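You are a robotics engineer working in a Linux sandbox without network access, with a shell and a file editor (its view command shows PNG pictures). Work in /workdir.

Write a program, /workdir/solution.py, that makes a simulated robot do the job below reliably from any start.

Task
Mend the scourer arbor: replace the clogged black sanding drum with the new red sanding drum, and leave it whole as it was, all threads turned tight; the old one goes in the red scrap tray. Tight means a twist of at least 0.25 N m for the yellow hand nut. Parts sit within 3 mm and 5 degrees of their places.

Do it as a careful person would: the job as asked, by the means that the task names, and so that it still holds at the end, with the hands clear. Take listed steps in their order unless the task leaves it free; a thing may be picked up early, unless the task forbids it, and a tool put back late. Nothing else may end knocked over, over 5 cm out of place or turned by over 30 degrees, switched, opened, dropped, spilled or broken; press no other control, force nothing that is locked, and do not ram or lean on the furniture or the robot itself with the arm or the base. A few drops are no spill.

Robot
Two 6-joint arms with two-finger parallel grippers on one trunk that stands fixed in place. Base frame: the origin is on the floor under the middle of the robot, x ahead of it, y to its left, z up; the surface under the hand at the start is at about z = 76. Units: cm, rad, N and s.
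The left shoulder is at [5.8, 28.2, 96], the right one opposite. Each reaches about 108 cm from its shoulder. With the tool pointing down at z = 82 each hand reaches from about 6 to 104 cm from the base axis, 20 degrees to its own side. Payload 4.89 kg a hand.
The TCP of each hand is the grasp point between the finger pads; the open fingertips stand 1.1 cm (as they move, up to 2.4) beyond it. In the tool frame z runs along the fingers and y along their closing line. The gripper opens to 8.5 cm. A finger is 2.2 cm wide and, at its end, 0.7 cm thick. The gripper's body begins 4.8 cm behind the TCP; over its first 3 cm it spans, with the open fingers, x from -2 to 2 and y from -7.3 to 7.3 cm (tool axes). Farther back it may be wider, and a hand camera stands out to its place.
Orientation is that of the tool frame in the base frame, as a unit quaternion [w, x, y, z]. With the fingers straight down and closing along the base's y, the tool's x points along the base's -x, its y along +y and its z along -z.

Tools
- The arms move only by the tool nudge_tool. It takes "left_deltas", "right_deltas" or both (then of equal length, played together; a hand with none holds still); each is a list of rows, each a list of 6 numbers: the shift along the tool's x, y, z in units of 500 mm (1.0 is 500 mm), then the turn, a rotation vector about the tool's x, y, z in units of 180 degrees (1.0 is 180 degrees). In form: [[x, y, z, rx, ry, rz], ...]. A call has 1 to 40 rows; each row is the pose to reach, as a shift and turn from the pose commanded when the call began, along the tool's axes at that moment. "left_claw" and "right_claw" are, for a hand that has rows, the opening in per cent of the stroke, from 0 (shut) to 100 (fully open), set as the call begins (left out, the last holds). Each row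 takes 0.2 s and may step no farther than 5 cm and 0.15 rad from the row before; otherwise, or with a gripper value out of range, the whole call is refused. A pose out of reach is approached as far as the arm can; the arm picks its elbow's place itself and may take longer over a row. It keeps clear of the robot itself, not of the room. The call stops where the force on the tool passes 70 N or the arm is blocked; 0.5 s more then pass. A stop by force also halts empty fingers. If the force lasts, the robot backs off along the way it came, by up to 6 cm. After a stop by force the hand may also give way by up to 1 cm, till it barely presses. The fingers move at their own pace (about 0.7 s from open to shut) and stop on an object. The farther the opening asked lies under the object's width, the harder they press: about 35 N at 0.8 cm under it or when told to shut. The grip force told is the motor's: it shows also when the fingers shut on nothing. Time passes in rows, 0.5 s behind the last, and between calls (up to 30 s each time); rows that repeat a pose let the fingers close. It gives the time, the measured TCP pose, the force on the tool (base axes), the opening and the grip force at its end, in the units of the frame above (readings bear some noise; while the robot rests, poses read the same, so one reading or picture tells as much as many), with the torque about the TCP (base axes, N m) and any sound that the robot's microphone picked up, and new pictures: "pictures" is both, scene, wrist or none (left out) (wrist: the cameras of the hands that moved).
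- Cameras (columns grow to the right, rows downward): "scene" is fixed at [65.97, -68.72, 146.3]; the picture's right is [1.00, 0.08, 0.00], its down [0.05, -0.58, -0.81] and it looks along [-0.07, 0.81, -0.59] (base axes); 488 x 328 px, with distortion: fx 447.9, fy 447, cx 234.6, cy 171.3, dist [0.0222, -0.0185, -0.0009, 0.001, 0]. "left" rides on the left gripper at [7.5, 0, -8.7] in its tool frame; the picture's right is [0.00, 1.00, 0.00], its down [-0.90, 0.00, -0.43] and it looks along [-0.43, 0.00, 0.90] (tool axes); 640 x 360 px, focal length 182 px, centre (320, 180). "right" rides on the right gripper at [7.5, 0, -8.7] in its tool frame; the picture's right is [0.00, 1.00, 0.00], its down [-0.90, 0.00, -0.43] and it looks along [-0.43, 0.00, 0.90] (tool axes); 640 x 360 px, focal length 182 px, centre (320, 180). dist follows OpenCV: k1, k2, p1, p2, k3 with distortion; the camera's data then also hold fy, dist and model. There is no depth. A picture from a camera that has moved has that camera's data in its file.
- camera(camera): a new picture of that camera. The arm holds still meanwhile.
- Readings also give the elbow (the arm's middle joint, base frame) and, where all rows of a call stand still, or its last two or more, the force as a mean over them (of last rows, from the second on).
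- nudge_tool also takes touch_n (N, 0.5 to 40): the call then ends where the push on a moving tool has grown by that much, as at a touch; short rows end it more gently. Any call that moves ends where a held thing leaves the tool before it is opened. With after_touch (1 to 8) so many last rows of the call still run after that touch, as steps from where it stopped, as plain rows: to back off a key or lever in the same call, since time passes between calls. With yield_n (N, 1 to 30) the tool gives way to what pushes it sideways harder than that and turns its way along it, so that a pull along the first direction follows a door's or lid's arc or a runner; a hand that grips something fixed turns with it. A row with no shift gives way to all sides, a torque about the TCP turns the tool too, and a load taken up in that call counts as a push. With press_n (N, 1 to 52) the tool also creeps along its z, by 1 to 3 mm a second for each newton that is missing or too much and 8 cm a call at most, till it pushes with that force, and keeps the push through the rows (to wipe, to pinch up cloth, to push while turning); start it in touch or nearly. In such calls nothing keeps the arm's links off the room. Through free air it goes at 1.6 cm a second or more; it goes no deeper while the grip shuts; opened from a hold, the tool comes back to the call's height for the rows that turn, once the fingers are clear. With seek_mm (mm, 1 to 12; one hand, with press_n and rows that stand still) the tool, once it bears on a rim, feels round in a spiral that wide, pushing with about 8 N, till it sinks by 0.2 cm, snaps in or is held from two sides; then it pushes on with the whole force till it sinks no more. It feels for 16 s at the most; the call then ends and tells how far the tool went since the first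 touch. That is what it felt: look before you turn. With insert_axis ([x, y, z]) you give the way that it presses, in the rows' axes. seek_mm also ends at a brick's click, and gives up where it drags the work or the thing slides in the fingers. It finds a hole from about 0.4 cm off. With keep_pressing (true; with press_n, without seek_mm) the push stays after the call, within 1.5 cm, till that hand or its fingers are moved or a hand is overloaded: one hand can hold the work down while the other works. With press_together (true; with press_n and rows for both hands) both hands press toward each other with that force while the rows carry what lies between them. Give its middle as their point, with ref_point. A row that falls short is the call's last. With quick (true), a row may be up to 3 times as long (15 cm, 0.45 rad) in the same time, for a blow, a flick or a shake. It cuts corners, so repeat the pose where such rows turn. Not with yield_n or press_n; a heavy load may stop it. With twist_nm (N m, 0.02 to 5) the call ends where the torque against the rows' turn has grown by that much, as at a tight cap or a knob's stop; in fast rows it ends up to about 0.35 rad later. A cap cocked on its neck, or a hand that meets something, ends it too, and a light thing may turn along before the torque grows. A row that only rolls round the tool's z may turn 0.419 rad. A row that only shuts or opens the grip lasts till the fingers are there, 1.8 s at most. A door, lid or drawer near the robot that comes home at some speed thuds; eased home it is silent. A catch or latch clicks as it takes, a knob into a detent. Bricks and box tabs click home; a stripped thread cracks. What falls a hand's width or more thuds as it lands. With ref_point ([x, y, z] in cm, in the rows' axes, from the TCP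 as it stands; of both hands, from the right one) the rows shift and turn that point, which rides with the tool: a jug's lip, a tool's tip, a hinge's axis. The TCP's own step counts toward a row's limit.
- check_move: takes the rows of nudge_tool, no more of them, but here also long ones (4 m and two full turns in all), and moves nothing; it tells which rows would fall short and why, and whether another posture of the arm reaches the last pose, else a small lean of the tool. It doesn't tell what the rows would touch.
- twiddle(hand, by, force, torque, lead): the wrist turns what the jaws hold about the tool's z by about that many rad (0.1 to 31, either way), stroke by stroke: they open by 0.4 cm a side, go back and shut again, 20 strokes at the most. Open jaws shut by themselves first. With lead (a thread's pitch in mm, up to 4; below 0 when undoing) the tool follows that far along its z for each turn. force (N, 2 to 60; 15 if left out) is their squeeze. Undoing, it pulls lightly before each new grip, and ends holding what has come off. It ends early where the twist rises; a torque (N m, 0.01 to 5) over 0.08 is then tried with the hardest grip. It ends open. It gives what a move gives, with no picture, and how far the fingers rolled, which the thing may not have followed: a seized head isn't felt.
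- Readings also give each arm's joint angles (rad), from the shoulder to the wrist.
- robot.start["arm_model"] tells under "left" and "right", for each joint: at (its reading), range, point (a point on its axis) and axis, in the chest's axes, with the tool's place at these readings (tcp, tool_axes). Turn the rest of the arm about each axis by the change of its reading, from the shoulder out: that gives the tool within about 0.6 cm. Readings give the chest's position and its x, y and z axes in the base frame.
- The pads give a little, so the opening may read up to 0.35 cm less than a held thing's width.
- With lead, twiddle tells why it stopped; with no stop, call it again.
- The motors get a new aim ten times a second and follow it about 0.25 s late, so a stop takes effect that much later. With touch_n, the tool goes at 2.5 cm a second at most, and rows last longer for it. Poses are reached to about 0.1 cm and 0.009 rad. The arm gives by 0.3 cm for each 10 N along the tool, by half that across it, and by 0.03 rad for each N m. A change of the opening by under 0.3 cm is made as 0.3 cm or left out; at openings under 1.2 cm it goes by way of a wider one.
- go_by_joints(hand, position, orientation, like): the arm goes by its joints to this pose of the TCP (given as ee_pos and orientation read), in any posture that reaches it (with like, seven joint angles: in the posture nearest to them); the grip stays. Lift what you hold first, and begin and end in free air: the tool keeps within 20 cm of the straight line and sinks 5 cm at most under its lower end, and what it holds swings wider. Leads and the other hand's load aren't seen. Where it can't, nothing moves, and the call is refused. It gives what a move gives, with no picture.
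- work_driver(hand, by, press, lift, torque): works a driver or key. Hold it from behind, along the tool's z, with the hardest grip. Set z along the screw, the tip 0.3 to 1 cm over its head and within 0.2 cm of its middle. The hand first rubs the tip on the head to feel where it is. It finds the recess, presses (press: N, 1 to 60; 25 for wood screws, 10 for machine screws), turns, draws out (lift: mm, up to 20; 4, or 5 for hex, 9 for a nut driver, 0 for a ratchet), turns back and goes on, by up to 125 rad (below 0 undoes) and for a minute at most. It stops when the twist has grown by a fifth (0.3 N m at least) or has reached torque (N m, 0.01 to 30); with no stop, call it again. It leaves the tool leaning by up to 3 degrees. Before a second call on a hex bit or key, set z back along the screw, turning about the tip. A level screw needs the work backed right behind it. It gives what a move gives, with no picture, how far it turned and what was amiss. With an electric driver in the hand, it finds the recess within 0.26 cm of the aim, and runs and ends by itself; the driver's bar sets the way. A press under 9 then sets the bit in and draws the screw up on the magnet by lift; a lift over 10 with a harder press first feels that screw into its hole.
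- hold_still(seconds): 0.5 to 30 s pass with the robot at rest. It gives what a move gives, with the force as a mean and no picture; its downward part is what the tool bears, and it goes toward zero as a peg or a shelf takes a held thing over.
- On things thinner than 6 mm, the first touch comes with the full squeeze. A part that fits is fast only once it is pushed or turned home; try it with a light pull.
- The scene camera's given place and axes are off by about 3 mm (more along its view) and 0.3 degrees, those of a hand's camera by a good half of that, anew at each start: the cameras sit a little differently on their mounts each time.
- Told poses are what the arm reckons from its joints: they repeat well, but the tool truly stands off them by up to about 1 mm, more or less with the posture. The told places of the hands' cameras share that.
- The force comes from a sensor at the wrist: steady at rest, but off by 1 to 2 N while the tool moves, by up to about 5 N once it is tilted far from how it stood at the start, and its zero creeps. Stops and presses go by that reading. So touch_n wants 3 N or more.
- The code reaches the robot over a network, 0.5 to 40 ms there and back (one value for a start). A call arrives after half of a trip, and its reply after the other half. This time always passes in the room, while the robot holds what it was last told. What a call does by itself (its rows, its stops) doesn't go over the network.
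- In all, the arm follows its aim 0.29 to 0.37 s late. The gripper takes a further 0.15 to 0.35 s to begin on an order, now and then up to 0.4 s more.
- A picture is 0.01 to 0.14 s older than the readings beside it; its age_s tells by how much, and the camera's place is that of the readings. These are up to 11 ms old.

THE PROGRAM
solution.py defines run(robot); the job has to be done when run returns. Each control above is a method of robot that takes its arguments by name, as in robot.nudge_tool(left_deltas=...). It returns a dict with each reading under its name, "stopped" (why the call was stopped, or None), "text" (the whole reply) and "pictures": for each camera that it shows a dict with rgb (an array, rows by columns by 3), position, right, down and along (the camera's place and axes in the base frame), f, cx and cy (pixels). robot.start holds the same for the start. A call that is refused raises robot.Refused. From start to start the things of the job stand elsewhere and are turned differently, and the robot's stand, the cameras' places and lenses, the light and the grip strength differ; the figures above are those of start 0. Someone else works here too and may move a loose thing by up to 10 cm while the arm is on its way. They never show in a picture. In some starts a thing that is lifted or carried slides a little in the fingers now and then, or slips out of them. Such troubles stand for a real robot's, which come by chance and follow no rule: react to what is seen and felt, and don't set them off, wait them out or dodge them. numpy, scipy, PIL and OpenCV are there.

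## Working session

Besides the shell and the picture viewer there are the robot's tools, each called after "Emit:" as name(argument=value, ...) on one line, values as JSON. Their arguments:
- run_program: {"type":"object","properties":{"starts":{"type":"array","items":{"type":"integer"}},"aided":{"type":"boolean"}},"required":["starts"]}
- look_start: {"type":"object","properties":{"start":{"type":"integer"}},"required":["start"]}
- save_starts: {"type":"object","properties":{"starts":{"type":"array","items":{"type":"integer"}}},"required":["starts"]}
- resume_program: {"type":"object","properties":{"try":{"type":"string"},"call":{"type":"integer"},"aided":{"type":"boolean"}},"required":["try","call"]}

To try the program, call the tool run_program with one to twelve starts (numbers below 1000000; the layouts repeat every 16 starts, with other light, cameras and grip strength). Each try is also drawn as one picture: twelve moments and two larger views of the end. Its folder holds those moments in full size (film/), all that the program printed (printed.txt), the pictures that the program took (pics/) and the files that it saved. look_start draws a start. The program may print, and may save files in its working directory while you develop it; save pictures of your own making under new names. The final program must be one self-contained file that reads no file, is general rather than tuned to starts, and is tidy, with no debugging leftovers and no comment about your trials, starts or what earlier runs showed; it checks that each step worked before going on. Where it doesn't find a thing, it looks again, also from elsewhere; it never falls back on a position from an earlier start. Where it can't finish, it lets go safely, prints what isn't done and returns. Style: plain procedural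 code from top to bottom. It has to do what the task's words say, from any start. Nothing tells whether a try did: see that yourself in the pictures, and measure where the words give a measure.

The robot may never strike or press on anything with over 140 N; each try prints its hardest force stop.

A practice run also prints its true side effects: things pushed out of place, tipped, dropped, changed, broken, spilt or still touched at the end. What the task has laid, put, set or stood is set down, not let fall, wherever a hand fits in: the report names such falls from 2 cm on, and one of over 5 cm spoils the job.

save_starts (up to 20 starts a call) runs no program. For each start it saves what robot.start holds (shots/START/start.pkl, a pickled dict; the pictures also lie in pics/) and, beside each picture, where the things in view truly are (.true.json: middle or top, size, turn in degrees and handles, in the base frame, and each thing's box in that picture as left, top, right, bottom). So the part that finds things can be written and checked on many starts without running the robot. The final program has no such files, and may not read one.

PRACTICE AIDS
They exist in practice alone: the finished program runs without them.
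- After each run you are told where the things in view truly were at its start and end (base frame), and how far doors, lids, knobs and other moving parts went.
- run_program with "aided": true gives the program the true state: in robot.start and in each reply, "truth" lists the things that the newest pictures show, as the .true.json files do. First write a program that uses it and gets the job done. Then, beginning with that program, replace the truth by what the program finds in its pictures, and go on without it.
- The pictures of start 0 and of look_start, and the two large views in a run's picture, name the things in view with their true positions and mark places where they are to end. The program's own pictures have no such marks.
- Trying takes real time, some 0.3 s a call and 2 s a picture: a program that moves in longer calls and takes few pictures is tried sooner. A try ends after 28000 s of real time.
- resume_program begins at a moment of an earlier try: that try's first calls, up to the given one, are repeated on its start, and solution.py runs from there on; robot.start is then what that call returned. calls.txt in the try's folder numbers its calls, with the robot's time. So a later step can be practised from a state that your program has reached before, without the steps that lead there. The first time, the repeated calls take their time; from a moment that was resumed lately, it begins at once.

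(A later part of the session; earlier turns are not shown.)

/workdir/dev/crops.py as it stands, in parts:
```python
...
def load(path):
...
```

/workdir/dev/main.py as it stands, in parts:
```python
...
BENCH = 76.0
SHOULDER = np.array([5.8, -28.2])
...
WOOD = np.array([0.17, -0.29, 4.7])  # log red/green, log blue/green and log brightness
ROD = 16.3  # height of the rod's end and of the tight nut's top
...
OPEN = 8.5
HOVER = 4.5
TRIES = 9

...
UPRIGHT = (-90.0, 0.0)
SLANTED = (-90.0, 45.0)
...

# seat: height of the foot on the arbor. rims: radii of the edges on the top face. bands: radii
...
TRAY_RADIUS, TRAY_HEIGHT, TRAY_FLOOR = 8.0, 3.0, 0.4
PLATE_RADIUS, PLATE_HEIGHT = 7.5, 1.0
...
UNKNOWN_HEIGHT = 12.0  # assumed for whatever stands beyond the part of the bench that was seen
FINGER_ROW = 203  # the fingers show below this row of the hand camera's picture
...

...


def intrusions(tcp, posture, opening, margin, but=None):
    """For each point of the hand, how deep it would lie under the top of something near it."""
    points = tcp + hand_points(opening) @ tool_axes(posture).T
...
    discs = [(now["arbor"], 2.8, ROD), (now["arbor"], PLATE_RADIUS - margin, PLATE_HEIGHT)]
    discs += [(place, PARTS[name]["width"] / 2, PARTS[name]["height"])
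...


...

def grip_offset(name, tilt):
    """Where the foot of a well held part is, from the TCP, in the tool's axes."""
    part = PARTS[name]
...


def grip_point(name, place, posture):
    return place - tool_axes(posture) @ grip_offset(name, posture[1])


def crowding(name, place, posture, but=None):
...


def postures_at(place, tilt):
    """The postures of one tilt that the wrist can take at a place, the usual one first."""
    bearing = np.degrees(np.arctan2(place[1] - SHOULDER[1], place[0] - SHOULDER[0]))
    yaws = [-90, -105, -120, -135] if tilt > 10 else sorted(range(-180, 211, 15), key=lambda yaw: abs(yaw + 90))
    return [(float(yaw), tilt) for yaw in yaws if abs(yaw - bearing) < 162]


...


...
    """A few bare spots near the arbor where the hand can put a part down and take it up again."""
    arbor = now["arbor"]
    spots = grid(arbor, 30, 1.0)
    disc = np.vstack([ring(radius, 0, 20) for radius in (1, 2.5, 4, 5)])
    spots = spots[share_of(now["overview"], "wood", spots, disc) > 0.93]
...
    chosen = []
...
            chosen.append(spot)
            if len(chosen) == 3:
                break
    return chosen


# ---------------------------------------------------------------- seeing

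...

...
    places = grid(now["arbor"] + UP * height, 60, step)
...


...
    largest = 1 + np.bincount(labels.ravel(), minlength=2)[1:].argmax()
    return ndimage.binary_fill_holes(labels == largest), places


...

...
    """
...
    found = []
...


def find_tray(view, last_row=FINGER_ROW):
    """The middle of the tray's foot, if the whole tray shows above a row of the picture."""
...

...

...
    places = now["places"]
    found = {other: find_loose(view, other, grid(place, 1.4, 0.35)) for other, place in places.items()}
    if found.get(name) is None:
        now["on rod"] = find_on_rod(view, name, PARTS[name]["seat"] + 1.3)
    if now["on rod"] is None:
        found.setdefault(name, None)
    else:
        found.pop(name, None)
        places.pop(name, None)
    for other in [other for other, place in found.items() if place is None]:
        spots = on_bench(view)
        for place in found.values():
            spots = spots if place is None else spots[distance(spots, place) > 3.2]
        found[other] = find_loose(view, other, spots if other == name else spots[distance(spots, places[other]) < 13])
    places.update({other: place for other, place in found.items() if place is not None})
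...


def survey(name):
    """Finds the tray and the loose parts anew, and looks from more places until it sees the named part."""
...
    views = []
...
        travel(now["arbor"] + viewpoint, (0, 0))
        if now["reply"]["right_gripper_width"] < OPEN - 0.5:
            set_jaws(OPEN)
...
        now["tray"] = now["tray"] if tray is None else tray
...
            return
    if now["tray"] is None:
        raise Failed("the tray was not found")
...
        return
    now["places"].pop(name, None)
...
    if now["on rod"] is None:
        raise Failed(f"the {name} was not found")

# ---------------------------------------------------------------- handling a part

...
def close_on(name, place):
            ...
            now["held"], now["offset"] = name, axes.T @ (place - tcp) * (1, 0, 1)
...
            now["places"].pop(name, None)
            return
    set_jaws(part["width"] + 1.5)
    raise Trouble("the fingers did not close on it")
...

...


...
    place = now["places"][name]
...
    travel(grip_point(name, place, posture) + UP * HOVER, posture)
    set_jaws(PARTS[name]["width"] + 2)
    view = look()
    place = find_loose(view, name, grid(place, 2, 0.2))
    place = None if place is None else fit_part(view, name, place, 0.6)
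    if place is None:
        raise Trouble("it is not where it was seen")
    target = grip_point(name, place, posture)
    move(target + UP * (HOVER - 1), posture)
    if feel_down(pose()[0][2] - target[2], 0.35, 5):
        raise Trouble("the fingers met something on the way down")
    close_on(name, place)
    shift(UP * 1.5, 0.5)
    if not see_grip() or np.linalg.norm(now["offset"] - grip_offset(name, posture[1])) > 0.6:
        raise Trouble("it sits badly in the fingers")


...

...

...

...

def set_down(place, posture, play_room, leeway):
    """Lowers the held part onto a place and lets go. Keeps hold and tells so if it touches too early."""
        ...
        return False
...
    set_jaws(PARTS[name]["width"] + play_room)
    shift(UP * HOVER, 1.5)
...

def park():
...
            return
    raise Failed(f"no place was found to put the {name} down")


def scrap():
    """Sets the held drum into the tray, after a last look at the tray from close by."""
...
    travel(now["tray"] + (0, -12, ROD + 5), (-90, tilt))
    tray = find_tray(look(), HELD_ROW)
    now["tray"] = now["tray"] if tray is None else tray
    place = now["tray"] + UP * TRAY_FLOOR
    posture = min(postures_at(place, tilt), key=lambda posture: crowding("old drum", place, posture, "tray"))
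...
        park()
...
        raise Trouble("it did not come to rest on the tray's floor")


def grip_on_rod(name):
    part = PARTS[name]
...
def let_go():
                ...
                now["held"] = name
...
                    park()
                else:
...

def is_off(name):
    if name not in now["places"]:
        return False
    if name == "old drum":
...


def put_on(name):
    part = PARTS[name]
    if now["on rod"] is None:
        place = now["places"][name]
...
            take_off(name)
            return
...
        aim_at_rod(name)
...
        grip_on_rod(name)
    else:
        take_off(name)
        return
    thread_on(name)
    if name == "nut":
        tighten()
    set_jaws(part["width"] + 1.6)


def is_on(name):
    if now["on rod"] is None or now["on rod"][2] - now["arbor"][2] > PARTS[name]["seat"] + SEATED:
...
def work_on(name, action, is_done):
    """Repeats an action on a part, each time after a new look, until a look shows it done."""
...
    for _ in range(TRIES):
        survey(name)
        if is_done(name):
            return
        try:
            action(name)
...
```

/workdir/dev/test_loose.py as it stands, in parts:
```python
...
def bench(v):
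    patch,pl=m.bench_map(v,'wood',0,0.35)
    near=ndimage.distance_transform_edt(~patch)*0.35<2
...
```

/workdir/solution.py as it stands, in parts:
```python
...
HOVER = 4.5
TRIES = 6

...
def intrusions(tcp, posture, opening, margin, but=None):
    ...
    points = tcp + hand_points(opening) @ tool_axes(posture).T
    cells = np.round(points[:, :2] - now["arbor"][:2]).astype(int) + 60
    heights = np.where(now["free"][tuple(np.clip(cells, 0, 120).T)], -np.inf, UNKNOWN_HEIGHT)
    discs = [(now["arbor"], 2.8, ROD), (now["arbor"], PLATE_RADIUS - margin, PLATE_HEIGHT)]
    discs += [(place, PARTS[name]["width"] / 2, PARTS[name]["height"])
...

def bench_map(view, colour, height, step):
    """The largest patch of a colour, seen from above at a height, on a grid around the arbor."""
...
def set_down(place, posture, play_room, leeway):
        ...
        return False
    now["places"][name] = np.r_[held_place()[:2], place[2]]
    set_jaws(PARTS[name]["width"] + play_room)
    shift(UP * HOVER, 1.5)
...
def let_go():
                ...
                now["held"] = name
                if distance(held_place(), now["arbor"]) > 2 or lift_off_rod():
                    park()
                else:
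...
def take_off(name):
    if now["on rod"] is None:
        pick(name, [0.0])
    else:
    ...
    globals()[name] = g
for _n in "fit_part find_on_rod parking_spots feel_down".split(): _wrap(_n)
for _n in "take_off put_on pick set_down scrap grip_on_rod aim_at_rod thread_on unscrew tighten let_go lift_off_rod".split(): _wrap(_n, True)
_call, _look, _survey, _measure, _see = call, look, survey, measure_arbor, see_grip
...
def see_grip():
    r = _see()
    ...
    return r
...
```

```bash
cd /workdir && python - <<'E'
s=open('dev/main.py').read()
def rep(a,b):
    global s
    assert s.count(a)==1,(a,s.count(a))
    s=s.replace(a,b)
def between(a,b,new):
    global s
    i=s.index(a); j=s.index(b,i)
    s=s[:i]+new+s[j:]
rep('''SHOULDER = np.array([5.8, -28.2])
''','''SHOULDER = np.array([5.8, -28.2])
REACH_CENTRE, REACH = np.array([6.0, -42.0, 0.0]), 87.0  # the circle in which the wrist moves freely
''')
rep('TRIES = 6','TRIES = 9')
rep('''SLANTED = (-90.0, 45.0)
''','''SLANTED = (-90.0, 45.0)
LEAN = -25.0  # this tilt keeps the wrist off the arbor when a part lies at its foot
''')
between('def grip_offset(','def grip_point(','''def grip_offset(name, tilt):
    """Where the foot of a well held part is, from the TCP, in the tool's axes."""
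    part = PARTS[name]
    tip = np.array([-1.1 * tilt / 45, 0.0, fingertip(part["width"])])
    height = part["low"] + (1.1 - abs(tip[0])) * np.sin(np.radians(abs(tilt)))
    return tip - tool_axes((0, tilt)).T @ UP * height


''')
between('def crowding(','# ---------------------------------------------------------------- seeing','''def crowding(name, place, posture, but=None):
    """Zero where the arm reaches a part at this place and the open hand has room around it."""
    tcp = grip_point(name, place, posture)
    stretch = distance(tcp - 28 * tool_axes(posture)[:, 2], REACH_CENTRE) - REACH
    depths = intrusions(tcp, posture, PARTS[name]["width"] + 2, 0.8, but or name)
    return np.maximum(depths + 0.5, 0).sum() + 5 * max(stretch, 0)


def postures_at(place, tilt):
    """The postures of one tilt that the wrist can take at a place, the usual one first."""
    bearing = np.degrees(np.arctan2(place[1] - SHOULDER[1], place[0] - SHOULDER[0]))
    yaws = [-90, -105, -120, -135] if tilt > 10 else sorted(range(-180, 211, 15), key=lambda yaw: abs(yaw + 90))
    return [(float(yaw), tilt) for yaw in yaws if abs(yaw - bearing) < 162]


def free_posture(name, place, tilt, but=None):
    return next((posture for posture in postures_at(place, tilt) if crowding(name, place, posture, but) == 0), None)


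def parking_spots(name, tilt):
    """A few bare spots near the arbor where the hand can put a part down and take it up again."""
    arbor = now["arbor"]
    spots = grid(arbor, 30, 1.0)
    disc = np.vstack([ring(radius, 0, 20) for radius in (1, 2.5, 4, 5)])
    spots = spots[share_of(now["overview"], "wood", spots, disc) > 0.93]
    spots = spots[(distance(spots, REACH_CENTRE) < REACH) & (distance(spots, arbor) > AT_FOOT + 1)]
    costs = distance(spots, arbor) - 0.7 * np.minimum(now["inland"][cells_of(spots)], 12)
    for place in now["places"].values():
        costs += 8 * np.maximum(9.5 - distance(spots, place), 0)
    chosen = []
    for spot in spots[np.argsort(costs)]:
        apart = all(distance(spot, other) > 8 for other in chosen)
        if apart and all(free_posture(name, spot, each) for each in (tilt, PARTS[name]["posture"][1])):
            chosen.append(spot)
            if len(chosen) == 3:
                break
    return chosen


''')
rep('''def intrusions(tcp''','''def cells_of(places):
    """Where places lie in the maps of the bench."""
    return tuple(np.clip(np.round(places - now["arbor"])[..., :2].astype(int) + 60, 0, 120).T)


def intrusions(tcp''')
rep('''    cells = np.round(points[:, :2] - now["arbor"][:2]).astype(int) + 60
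    heights = np.where(now["free"][tuple(np.clip(cells, 0, 120).T)], -np.inf, UNKNOWN_HEIGHT)
''','''    heights = np.where(now["free"][cells_of(points)], -np.inf, UNKNOWN_HEIGHT)
''')
rep('''PLATE_RADIUS, PLATE_HEIGHT = 7.5, 1.0
''','''PLATE_RADIUS, PLATE_HEIGHT = 7.5, 1.0
AT_FOOT = 9.3  # a part nearer than this to the arbor may lean on its plate
''')
between('def bench_map(','def find_tray(','''def colour_map(view, colour, height, step):
    """Where a colour is, seen from above at a height, on a grid around the arbor; and that grid."""
    places = grid(now["arbor"] + UP * height, 60, step)
    places = places.reshape(round(np.sqrt(len(places))), -1, 3)
    return sample(view["colours"][colour], project(view, places)) > 0.5, places


def largest_patch(view, colour, height, step):
    seen, places = colour_map(view, colour, height, step)
    labels = ndimage.label(ndimage.binary_opening(seen))[0]
    largest = 1 + np.bincount(labels.ravel(), minlength=2)[1:].argmax()
    return ndimage.binary_fill_holes(labels == largest), places


def find_askew(view, name):
    """Patches on the bench with the part's colour and size, however it lies.

    Gives the place of each and, for a part on its side, the hand's yaw that spans its width.
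    """
    part, eye = PARTS[name], view["position"]
    seen, places = colour_map(view, part["bands"][-1][1], 1.5, 0.2)
    known = [(now["arbor"] + UP * z, 2.8 if z < part["seat"] else 0.7) for z in range(3, 17)]
    known += [(place + UP * PARTS[other]["height"], PARTS[other]["width"] / 2)
              for other, place in now["places"].items() if other != name]
    for centre, radius in known:
        scale = (places[0, 0, 2] - eye[2]) / (centre[2] - eye[2])
        seen &= distance(places, eye + scale * (centre - eye)) > scale * radius + 0.2
    labels, count = ndimage.label(ndimage.binary_opening(ndimage.binary_fill_holes(seen), iterations=2))
    found = []
    for label in range(1, count + 1):
        middle, sides, turn = cv2.minAreaRect(places[labels == label][:, :2].astype(np.float32))
        place = np.r_[middle, now["arbor"][2]]
        fits = 0.8 < max(sides) / part["width"] < 1.3 and min(sides) > 0.7 * part["height"]
        if fits and now["inland"][cells_of(place)] > 0:
            on_side = min(sides) < (part["width"] + part["height"]) / 2
            found.append((place, turn + 90 * (sides[0] > sides[1]) if on_side else None))
    return found


''')
s=s.replace('bench_map(','largest_patch(')
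between('def survey(','# ---------------------------------------------------------------- handling a part','''def find_parts(view, name):
    """Renews the places of the loose parts from a picture. Tells whether it shows the named part."""
    places = now["places"]
    found = {other: find_loose(view, other, grid(place, 1.4, 0.35)) for other, place in places.items()}
    if found.get(name) is None:
        now["on rod"] = find_on_rod(view, name, PARTS[name]["seat"] + 1.3)
    if now["on rod"] is None:
        found.setdefault(name, None)
    else:
        found.pop(name, None)
        places.pop(name, None)
    for other in [other for other, place in found.items() if place is None]:
        spots = on_bench(view)
        for place in found.values():
            spots = spots if place is None else spots[distance(spots, place) > 3.2]
        found[other] = find_loose(view, other, spots if other == name else spots[distance(spots, places[other]) < 13])
    places.update({other: place for other, place in found.items() if place is not None})
    return now["on rod"] is not None or found[name] is not None


def survey(name):
    """Finds the tray and the loose parts anew, and looks from more places until it sees the named part."""
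    now.update({"on rod": None, "askew": False})
    views = []
    for viewpoint in VIEWPOINTS:
        travel(now["arbor"] + viewpoint, (0, 0))
        if now["reply"]["right_gripper_width"] < OPEN - 0.5:
            set_jaws(OPEN)
        views.append(hide_fingers(look()))
        now["overview"] = views[0]
        tray = find_tray(views[-1])
        now["tray"] = now["tray"] if tray is None else tray
        if find_parts(views[-1], name) and now["tray"] is not None:
            return
    if now["tray"] is None:
        raise Failed("the tray was not found")
    patches = np.array([place for view in views for place, _ in find_askew(view, name)]).reshape(-1, 3)
    votes = [(distance(patches, place) < 2).sum() for place in patches]
    if max(votes, default=0) > 1:
        now["places"][name], now["askew"] = patches[np.argmax(votes)], True
        return
    now["places"].pop(name, None)
    now["on rod"] = find_on_rod(views[0], name, ROD + 0.5)
    if now["on rod"] is None:
        raise Failed(f"the {name} was not found")


''')
rep('''            now["places"].pop(name, None)
            return
    set_jaws(part["width"] + 1.5)''','''            now["level"] = 5.0 * round(read_posture()[1] / 5)  # the hand's tilt at which the part lies flat
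            now["places"].pop(name, None)
            return
    set_jaws(part["width"] + 1.5)''')
between('def pick(','def set_down(','''def tried_at(place):
    return [yaw for earlier, yaw in now["tried"] if distance(earlier, place) < 2]


def pick(name, posture):
    """Takes a part that lies flat off the bench, with a grip that is true enough to fit it."""
    place = now["places"][name]
    now["tried"].append((place, posture[0]))
    travel(grip_point(name, place, posture) + UP * HOVER, posture)
    set_jaws(PARTS[name]["width"] + 2)
    view = look()
    place = find_loose(view, name, grid(place, 2, 0.2))
    place = None if place is None else fit_part(view, name, place, 0.6)
    if place is None:
        raise Trouble("it is not where it was seen")
    target = grip_point(name, place, posture)
    move(target + UP * (HOVER - 1), posture)
    if feel_down(pose()[0][2] - target[2], 0.35, 5):
        raise Trouble("the fingers met something on the way down")
    close_on(name, place)
    shift(UP * 1.5, 0.5)
    if not see_grip() or np.linalg.norm(now["offset"] - grip_offset(name, posture[1])) > 0.6:
        raise Trouble("it sits badly in the fingers")


def gather(name):
    """Takes up a loose part by feel, however it lies, after a look from straight above."""
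    width, rough = PARTS[name]["width"], now["places"][name]
    travel(rough + (0, -7.5, ROD + 5), UPRIGHT)
    patches = [patch for patch in find_askew(hide_fingers(look()), name) if distance(patch[0], rough) < 4]
    place, across = patches[0] if patches else (rough, None)

    def apart(yaw, other):
        return abs((yaw - other + 90) % 180 - 90)

    def cost(posture):
        repeats = sum(apart(posture[0], yaw) < 25 for yaw in tried_at(place))
        return crowding(name, place, posture) + 4 * repeats + (0 if across is None else apart(posture[0], across))

    posture = min(postures_at(place, 0.0) + postures_at(place, LEAN), key=cost)
    now["tried"].append((place, posture[0]))
    travel(grip_point(name, place, posture) + UP * (HOVER + 3), posture)
    set_jaws(width + 2.4)
    feel_down(HOVER + 4.5, 0.25, 4)
    shift(UP * (fingertip(width) - fingertip(width + 2.4) + 0.2), 0.5)
    close_on(name, np.r_[place[:2], (pose()[0] + tool_axes(posture) @ grip_offset(name, posture[1]))[2]])
    if across is not None:
        now["level"] = SLANTED[1]
    shift(UP * 3.5, 0.5)


''')
between('def park(','def grip_on_rod(','''def park():
    name, tilt = now["held"], now["level"]
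    for spot, leeway in zip(itertools.cycle(parking_spots(name, tilt)), (0.9, 2.0, 3.5)):
        if set_down(spot, free_posture(name, spot, tilt), 1.6, leeway):
            return
    raise Failed(f"no place was found to put the {name} down")


def scrap():
    """Sets the held drum into the tray, after a last look at the tray from close by."""
    tilt = now["level"]
    travel(now["tray"] + (0, -12, ROD + 5), (-90, tilt))
    tray = find_tray(look(), HELD_ROW)
    now["tray"] = now["tray"] if tray is None else tray
    place = now["tray"] + UP * TRAY_FLOOR
    posture = min(postures_at(place, tilt), key=lambda posture: crowding("old drum", place, posture, "tray"))
    if tilt != 0 and crowding("old drum", place, posture, "tray") > 0:
        park()
    elif not set_down(place, posture, 0.8, 1.2):
        raise Trouble("it did not come to rest on the tray's floor")


''')
rep('''                if distance(held_place(), now["arbor"]) > 2 or lift_off_rod():
                    park()''','''                on_rod = distance(held_place(), now["arbor"]) < 2
                if lift_off_rod() if on_rod else held_place()[2] > now["arbor"][2] + 2.5:
                    park()''')
rep('''        pick(name, [0.0])''','''        gather(name)''')
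between('def is_off(','def is_on(','''def is_off(name):
    if name not in now["places"]:
        return False
    if name == "old drum":
        return distance(now["places"][name], now["tray"]) < 3.5
    return distance(now["places"][name], now["arbor"]) > AT_FOOT and not now["askew"]


def put_on(name):
    part = PARTS[name]
    if now["on rod"] is None:
        place = now["places"][name]
        posture = free_posture(name, place, part["posture"][1])
        if posture is None or tried_at(place) or not is_off(name):
            take_off(name)
            return
        pick(name, posture)
        aim_at_rod(name)
    elif name == "nut":
        grip_on_rod(name)
    else:
        take_off(name)
        return
    thread_on(name)
    if name == "nut":
        tighten()
    set_jaws(part["width"] + 1.6)


''')
rep('''    for _ in range(TRIES):
        survey(name)''','''    now["tried"] = []
    for _ in range(TRIES):
        survey(name)''')
rep('''        if is_done(name):
            return
        try:''','''        if is_done(name):
            return
        try:''')
rep('''    now["places"][name] = np.r_[held_place()[:2], place[2]]
''','''    now["places"][name], now["tried"] = np.r_[held_place()[:2], place[2]], []
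''')
open('dev/main.py','w').write(s)
E
sed -i 's/"take_off put_on pick set_down/"take_off put_on gather pick set_down/; s/"fit_part find_on_rod parking_spots feel_down"/"fit_part find_on_rod find_askew parking_spots feel_down"/; s/45 \* (read_posture()\[1\] > 20)/now["level"]/' dev/tail.py
cat > dev/test_askew.py <<'E'
import sys,glob,pickle,time,numpy as np
sys.path.insert(0,'dev'); import main as M; from crops import *
key = {"lower spacer": "spacer","upper spacer":"spacer", "old drum": "black", "new drum": "new red", "blue drum": "blue", "felt bob": "felt","nut":"nut","flange":"flange"}
n=miss=0; errs=[]
for run in sys.argv[1:]:
    seen=set()
    for nm,on,p in surveys(run):
        d=load(p)
        if on or not d['truth']: continue
        v=M.hide_fingers(M.analyse(d)); A=M.now['arbor']
        T=[t for t in d['truth'] if key[nm] in t['name'] and 'centre' in t and M.distance(np.array(t['centre']),A)>1]
        if 'spacer' in nm and len(T)>1 and nm in M.now['places']: T=[min(T,key=lambda t:M.distance(np.array(t['centre']),M.now['places'][nm]))]
        t0=time.time(); f=M.find_askew(v,nm); dt=time.time()-t0
        good=[x for x in f if any(M.distance(x[0],np.array(t['centre']))<1.5 for t in T)]
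        n+=1
        if good: errs.append(min(M.distance(good[0][0],np.array(t['centre'])) for t in T))
        if not good or len(f)>len(good) or good[0][1] is not None or any(3<t['tilt']<177 for t in T):
            print(p[5:],nm,[((np.array(t['centre'])-A).round(1).tolist(),t['tilt']) for t in T],[((x[0]-A)[:2].round(1).tolist(),x[1]) for x in f])
print(n,len(errs),np.percentile(errs,[50,90,100]),dt)
E
python dev/test_askew.py runs/014_* runs/013_start[1-8] | cut -c1-170 | awk '{k=substr($1,1,11) $2 $3; if(c[k]++<2) print}'
```

```text
014_start10/p022.pkl upper spacer [([8.0, -6.9, 0.7], 0)] [([1.8, -25.5], None), ([7.8, -7.1], None)]
014_start10/p028.pkl lower spacer [([5.1, -21.9, 0.7], 0)] []
014_start10/p032.pkl old drum [([-9.9, 25.2, 2.0], 0)] []
014_start10/p039.pkl lower spacer [([5.1, -21.9, 0.7], 0)] [([2.1, -25.4], None)]
014_start10/p053.pkl upper spacer [([8.0, -6.9, 0.7], 0)] [([1.9, -25.7], None), ([7.7, -7.1], None)]
014_start11/p023.pkl upper spacer [([-0.0, -14.0, 0.7], 0)] [([-0.0, -14.1], None), ([1.8, -25.6], None)]
014_start11/p025.pkl blue drum [([-6.9, 0.7, 1.9], 19)] [([-5.9, 0.6], None)]
014_start11/p028.pkl lower spacer [([8.1, -6.9, 0.7], 0)] [([1.7, -25.6], None), ([8.1, -7.2], None)]
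014_start11/p032.pkl old drum [([-9.7, 25.1, 2.0], 0)] [([0.5, 35.5], 149.7435531616211)]
014_start11/p039.pkl lower spacer [([8.1, -6.9, 0.7], 0)] [([2.0, -25.7], None), ([8.1, -7.2], None)]
014_start11/p047.pkl blue drum [([-6.9, 0.7, 1.9], 19)] [([-6.4, 0.6], None)]
014_start12/p023.pkl upper spacer [([-10.9, 3.1, 0.7], 0)] [([-10.8, 2.9], None), ([2.0, -25.5], None)]
014_start12/p029.pkl lower spacer [([-14.0, 12.0, 0.7], 0)] [([-13.8, 11.6], None), ([-0.4, -28.4], 36.02733612060547), ([1.9, -25.5], None)]
014_start12/p031.pkl old drum [([-6.9, 5.9, 2.3], 162)] [([-6.5, 6.2], None)]
014_start12/p036.pkl old drum [([-8.9, 25.1, 2.0], 180)] []
014_start13/p019.pkl felt bob [([1.7, 8.2, 1.8], 16)] [([1.7, 8.7], None), ([12.4, 25.9], 0.0)]
014_start13/p022.pkl upper spacer [([-0.0, -13.9, 0.7], 0)] [([-0.1, -14.0], None), ([1.9, -25.5], None)]
014_start13/p028.pkl lower spacer [([8.0, -6.8, 0.7], 0)] [([2.0, -25.5], None), ([7.8, -7.0], None)]
014_start13/p030.pkl old drum [([-3.8, 5.2, 2.8], 180)] [([-3.2, 5.7], None), ([5.1, 35.2], 135.0)]
014_start14/p020.pkl felt bob [([3.0, 11.0, 1.1], 0)] [([3.1, 11.0], None), ([7.1, -27.8], 180.0)]
014_start14/p023.pkl upper spacer [([7.9, -7.0, 0.7], 0)] [([2.1, -25.6], 134.99990844726562), ([7.8, -6.9], None)]
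014_start14/p029.pkl lower spacer [([8.1, -17.0, 0.7], 0)] [([2.2, -25.5], 134.99990844726562), ([8.0, -17.0], None)]
014_start14/p033.pkl old drum [([-9.9, 25.5, 2.0], 0)] []
014_start14/p045.pkl lower spacer [([8.1, -17.0, 0.7], 0)] [([7.9, -16.9], None), ([7.1, -26.6], 180.0)]
014_start14/p060.pkl upper spacer [([7.9, -7.0, 0.7], 0)] [([1.9, -25.4], 168.69013214111328), ([7.7, -6.9], None)]
014_start14/p068.pkl felt bob [([3.0, 11.0, 1.1], 0)] [([3.3, 10.9], None), ([7.1, -27.7], 7.1250457763671875)]
014_start15/p018.pkl nut [([-28.4, 22.7, -75.1], 180)] []
013_start1/p024.pkl upper spacer [([-14.0, -0.0, 0.7], 0)] [([-14.1, -0.2], None), ([2.0, -25.3], None)]
013_start1/p030.pkl lower spacer [([6.0, -21.9, 0.7], 0)] [([1.9, -25.3], None)]
013_start1/p034.pkl old drum [([-10.2, 25.5, 2.0], 0)] []
013_start1/p041.pkl lower spacer [([6.0, -21.9, 0.7], 0)] [([1.9, -25.5], None)]
013_start1/p056.pkl upper spacer [([-14.0, -0.0, 0.7], 0)] [([-20.3, 1.1], 18.434934616088867), ([-14.0, -0.2], None), ([1.9, -25.5], None)]
013_start1/p085.pkl old drum [([-10.2, 25.5, 2.0], 0)] []
013_start2/p024.pkl upper spacer [([-2.9, -16.9, 0.7], 0)] [([-2.7, -16.7], None), ([2.1, -25.4], 164.74492645263672), ([7.0, -26.8], 12.994585037231445)]
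013_start2/p030.pkl lower spacer [([-12.9, -17.0, 0.7], 0)] [([-12.8, -16.7], None), ([2.1, -25.4], 165.96379852294922), ([7.0, -26.8], 14.036211013793945)]
013_start2/p034.pkl old drum [([-9.2, 25.3, 2.0], 0)] []
013_start2/p043.pkl lower spacer [([-12.9, -17.0, 0.7], 0)] [([-12.7, -16.8], None), ([7.0, -27.0], 18.434911727905273)]
013_start2/p059.pkl upper spacer [([-2.9, -16.9, 0.7], 0)] [([-2.7, -16.8], None), ([2.1, -25.5], 164.74492645263672), ([7.0, -26.7], 14.036211013793945)]
013_start2/p098.pkl old drum [([-9.2, 25.3, 2.0], 0)] []
013_start4/p024.pkl upper spacer [([5.0, -13.9, 0.7], 0)] [([2.7, -19.4], 45.00040817260742), ([5.0, -14.0], None)]
013_start4/p027.pkl blue drum [([-8.9, -17.9, 1.3], 0)] [([-8.7, -17.9], None), ([-2.9, 2.8], 149.03623580932617), ([1.4, -3.7], 90.0)]
013_start4/p030.pkl lower spacer [([-14.0, 14.2, 0.7], 0)] [([-13.7, 13.6], None), ([1.2, -26.2], 79.69514465332031)]
013_start4/p034.pkl old drum [([-9.7, 25.4, 2.0], 0)] []
013_start4/p043.pkl lower spacer [([-14.0, 14.2, 0.7], 0)] [([-13.7, 13.6], None), ([2.2, -25.4], None)]
013_start4/p051.pkl blue drum [([-8.9, -17.9, 1.3], 0)] [([-8.7, -18.0], None), ([-2.9, 2.5], 154.98308563232422)]
013_start4/p059.pkl upper spacer [([5.0, -13.9, 0.7], 0)] [([1.8, -25.6], 170.5376434326172), ([5.0, -14.0], None)]
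013_start4/p088.pkl old drum [([-9.7, 25.4, 2.0], 0)] []
013_start5/p035.pkl old drum [([-9.9, 25.6, 2.0], 0)] []
013_start5/p042.pkl lower spacer [([-15.9, -13.9, 0.7], 0)] [([-16.0, -14.1], None), ([1.6, -25.4], None)]
013_start5/p063.pkl felt bob [([-13.9, 0.1, 1.1], 0)] [([-14.0, 0.0], None), ([0.6, -30.1], 46.97492599487305)]
013_start5/p082.pkl old drum [([-9.9, 25.6, 2.0], 0)] []
013_start6/p024.pkl upper spacer [([-11.0, -1.1, 0.6], 0)] [([-11.1, -1.2], None), ([1.8, -25.5], None)]
013_start6/p030.pkl lower spacer [([8.0, -6.9, 0.6], 0)] [([1.8, -25.2], None), ([7.8, -6.9], None)]
013_start6/p034.pkl old drum [([-9.9, 25.5, 1.9], 0)] []
013_start6/p041.pkl lower spacer [([8.0, -6.9, 0.6], 0)] [([2.0, -25.4], None), ([7.8, -6.8], None)]
013_start6/p054.pkl upper spacer [([-11.0, -1.1, 0.6], 0)] [([-11.1, -1.1], None), ([0.1, -28.8], 34.99205017089844), ([1.9, -25.4], None)]
013_start6/p070.pkl flange [([2.1, 11.9, 0.5], 0)] [([-1.1, 35.4], None), ([1.7, 11.4], None)]
013_start6/p082.pkl old drum [([-9.9, 25.5, 1.9], 0)] []
013_start7/p021.pkl felt bob [([2.0, 10.8, 1.0], 0)] [([2.0, 10.7], None), ([12.4, 27.0], 0.0)]
013_start7/p024.pkl upper spacer [([0.0, -14.1, 0.6], 0)] [([-0.1, -13.8], None), ([1.8, -25.5], None)]
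013_start7/p030.pkl lower spacer [([7.9, -7.1, 0.6], 0)] [([1.7, -25.4], None), ([7.5, -7.0], None)]
013_start7/p034.pkl old drum [([-10.0, 25.2, 1.9], 0)] []
013_start7/p042.pkl lower spacer [([7.9, -7.1, 0.6], 0)] [([-20.5, 4.6], 135.00013732910156), ([-0.1, -29.2], 44.99997329711914), ([1.6, -25.3], None), ([7.5, -7.0], None
013_start7/p066.pkl felt bob [([2.0, 10.8, 1.0], 0)] [([2.0, 10.7], None), ([12.6, 26.8], 180.0)]
013_start7/p087.pkl old drum [([-10.0, 25.2, 1.9], 0)] []
013_start8/p024.pkl felt bob [([-12.0, -0.9, 1.0], 0)] [([-12.2, -1.1], None), ([0.8, -30.2], 48.814056396484375)]
013_start8/p027.pkl upper spacer [([-5.9, -19.9, 0.6], 0)] [([-6.0, -20.0], None), ([1.8, -25.7], None)]
013_start8/p037.pkl old drum [([-10.3, 25.5, 1.9], 0)] []
013_start8/p044.pkl lower spacer [([-16.0, 12.2, 0.6], 0)] [([-16.2, 11.8], None), ([1.8, -25.6], None)]
013_start8/p059.pkl upper spacer [([-5.9, -19.9, 0.6], 0)] [([-6.1, -20.1], None), ([1.8, -25.7], None)]
013_start8/p065.pkl felt bob [([-12.0, -0.9, 1.0], 0)] [([-12.2, -1.1], None), ([0.9, -30.3], 44.99972915649414)]
013_start8/p093.pkl old drum [([-10.3, 25.5, 1.9], 0)] []
200 177 [0.24844452 0.64796764 1.32109543] 0.32610630989074707
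```

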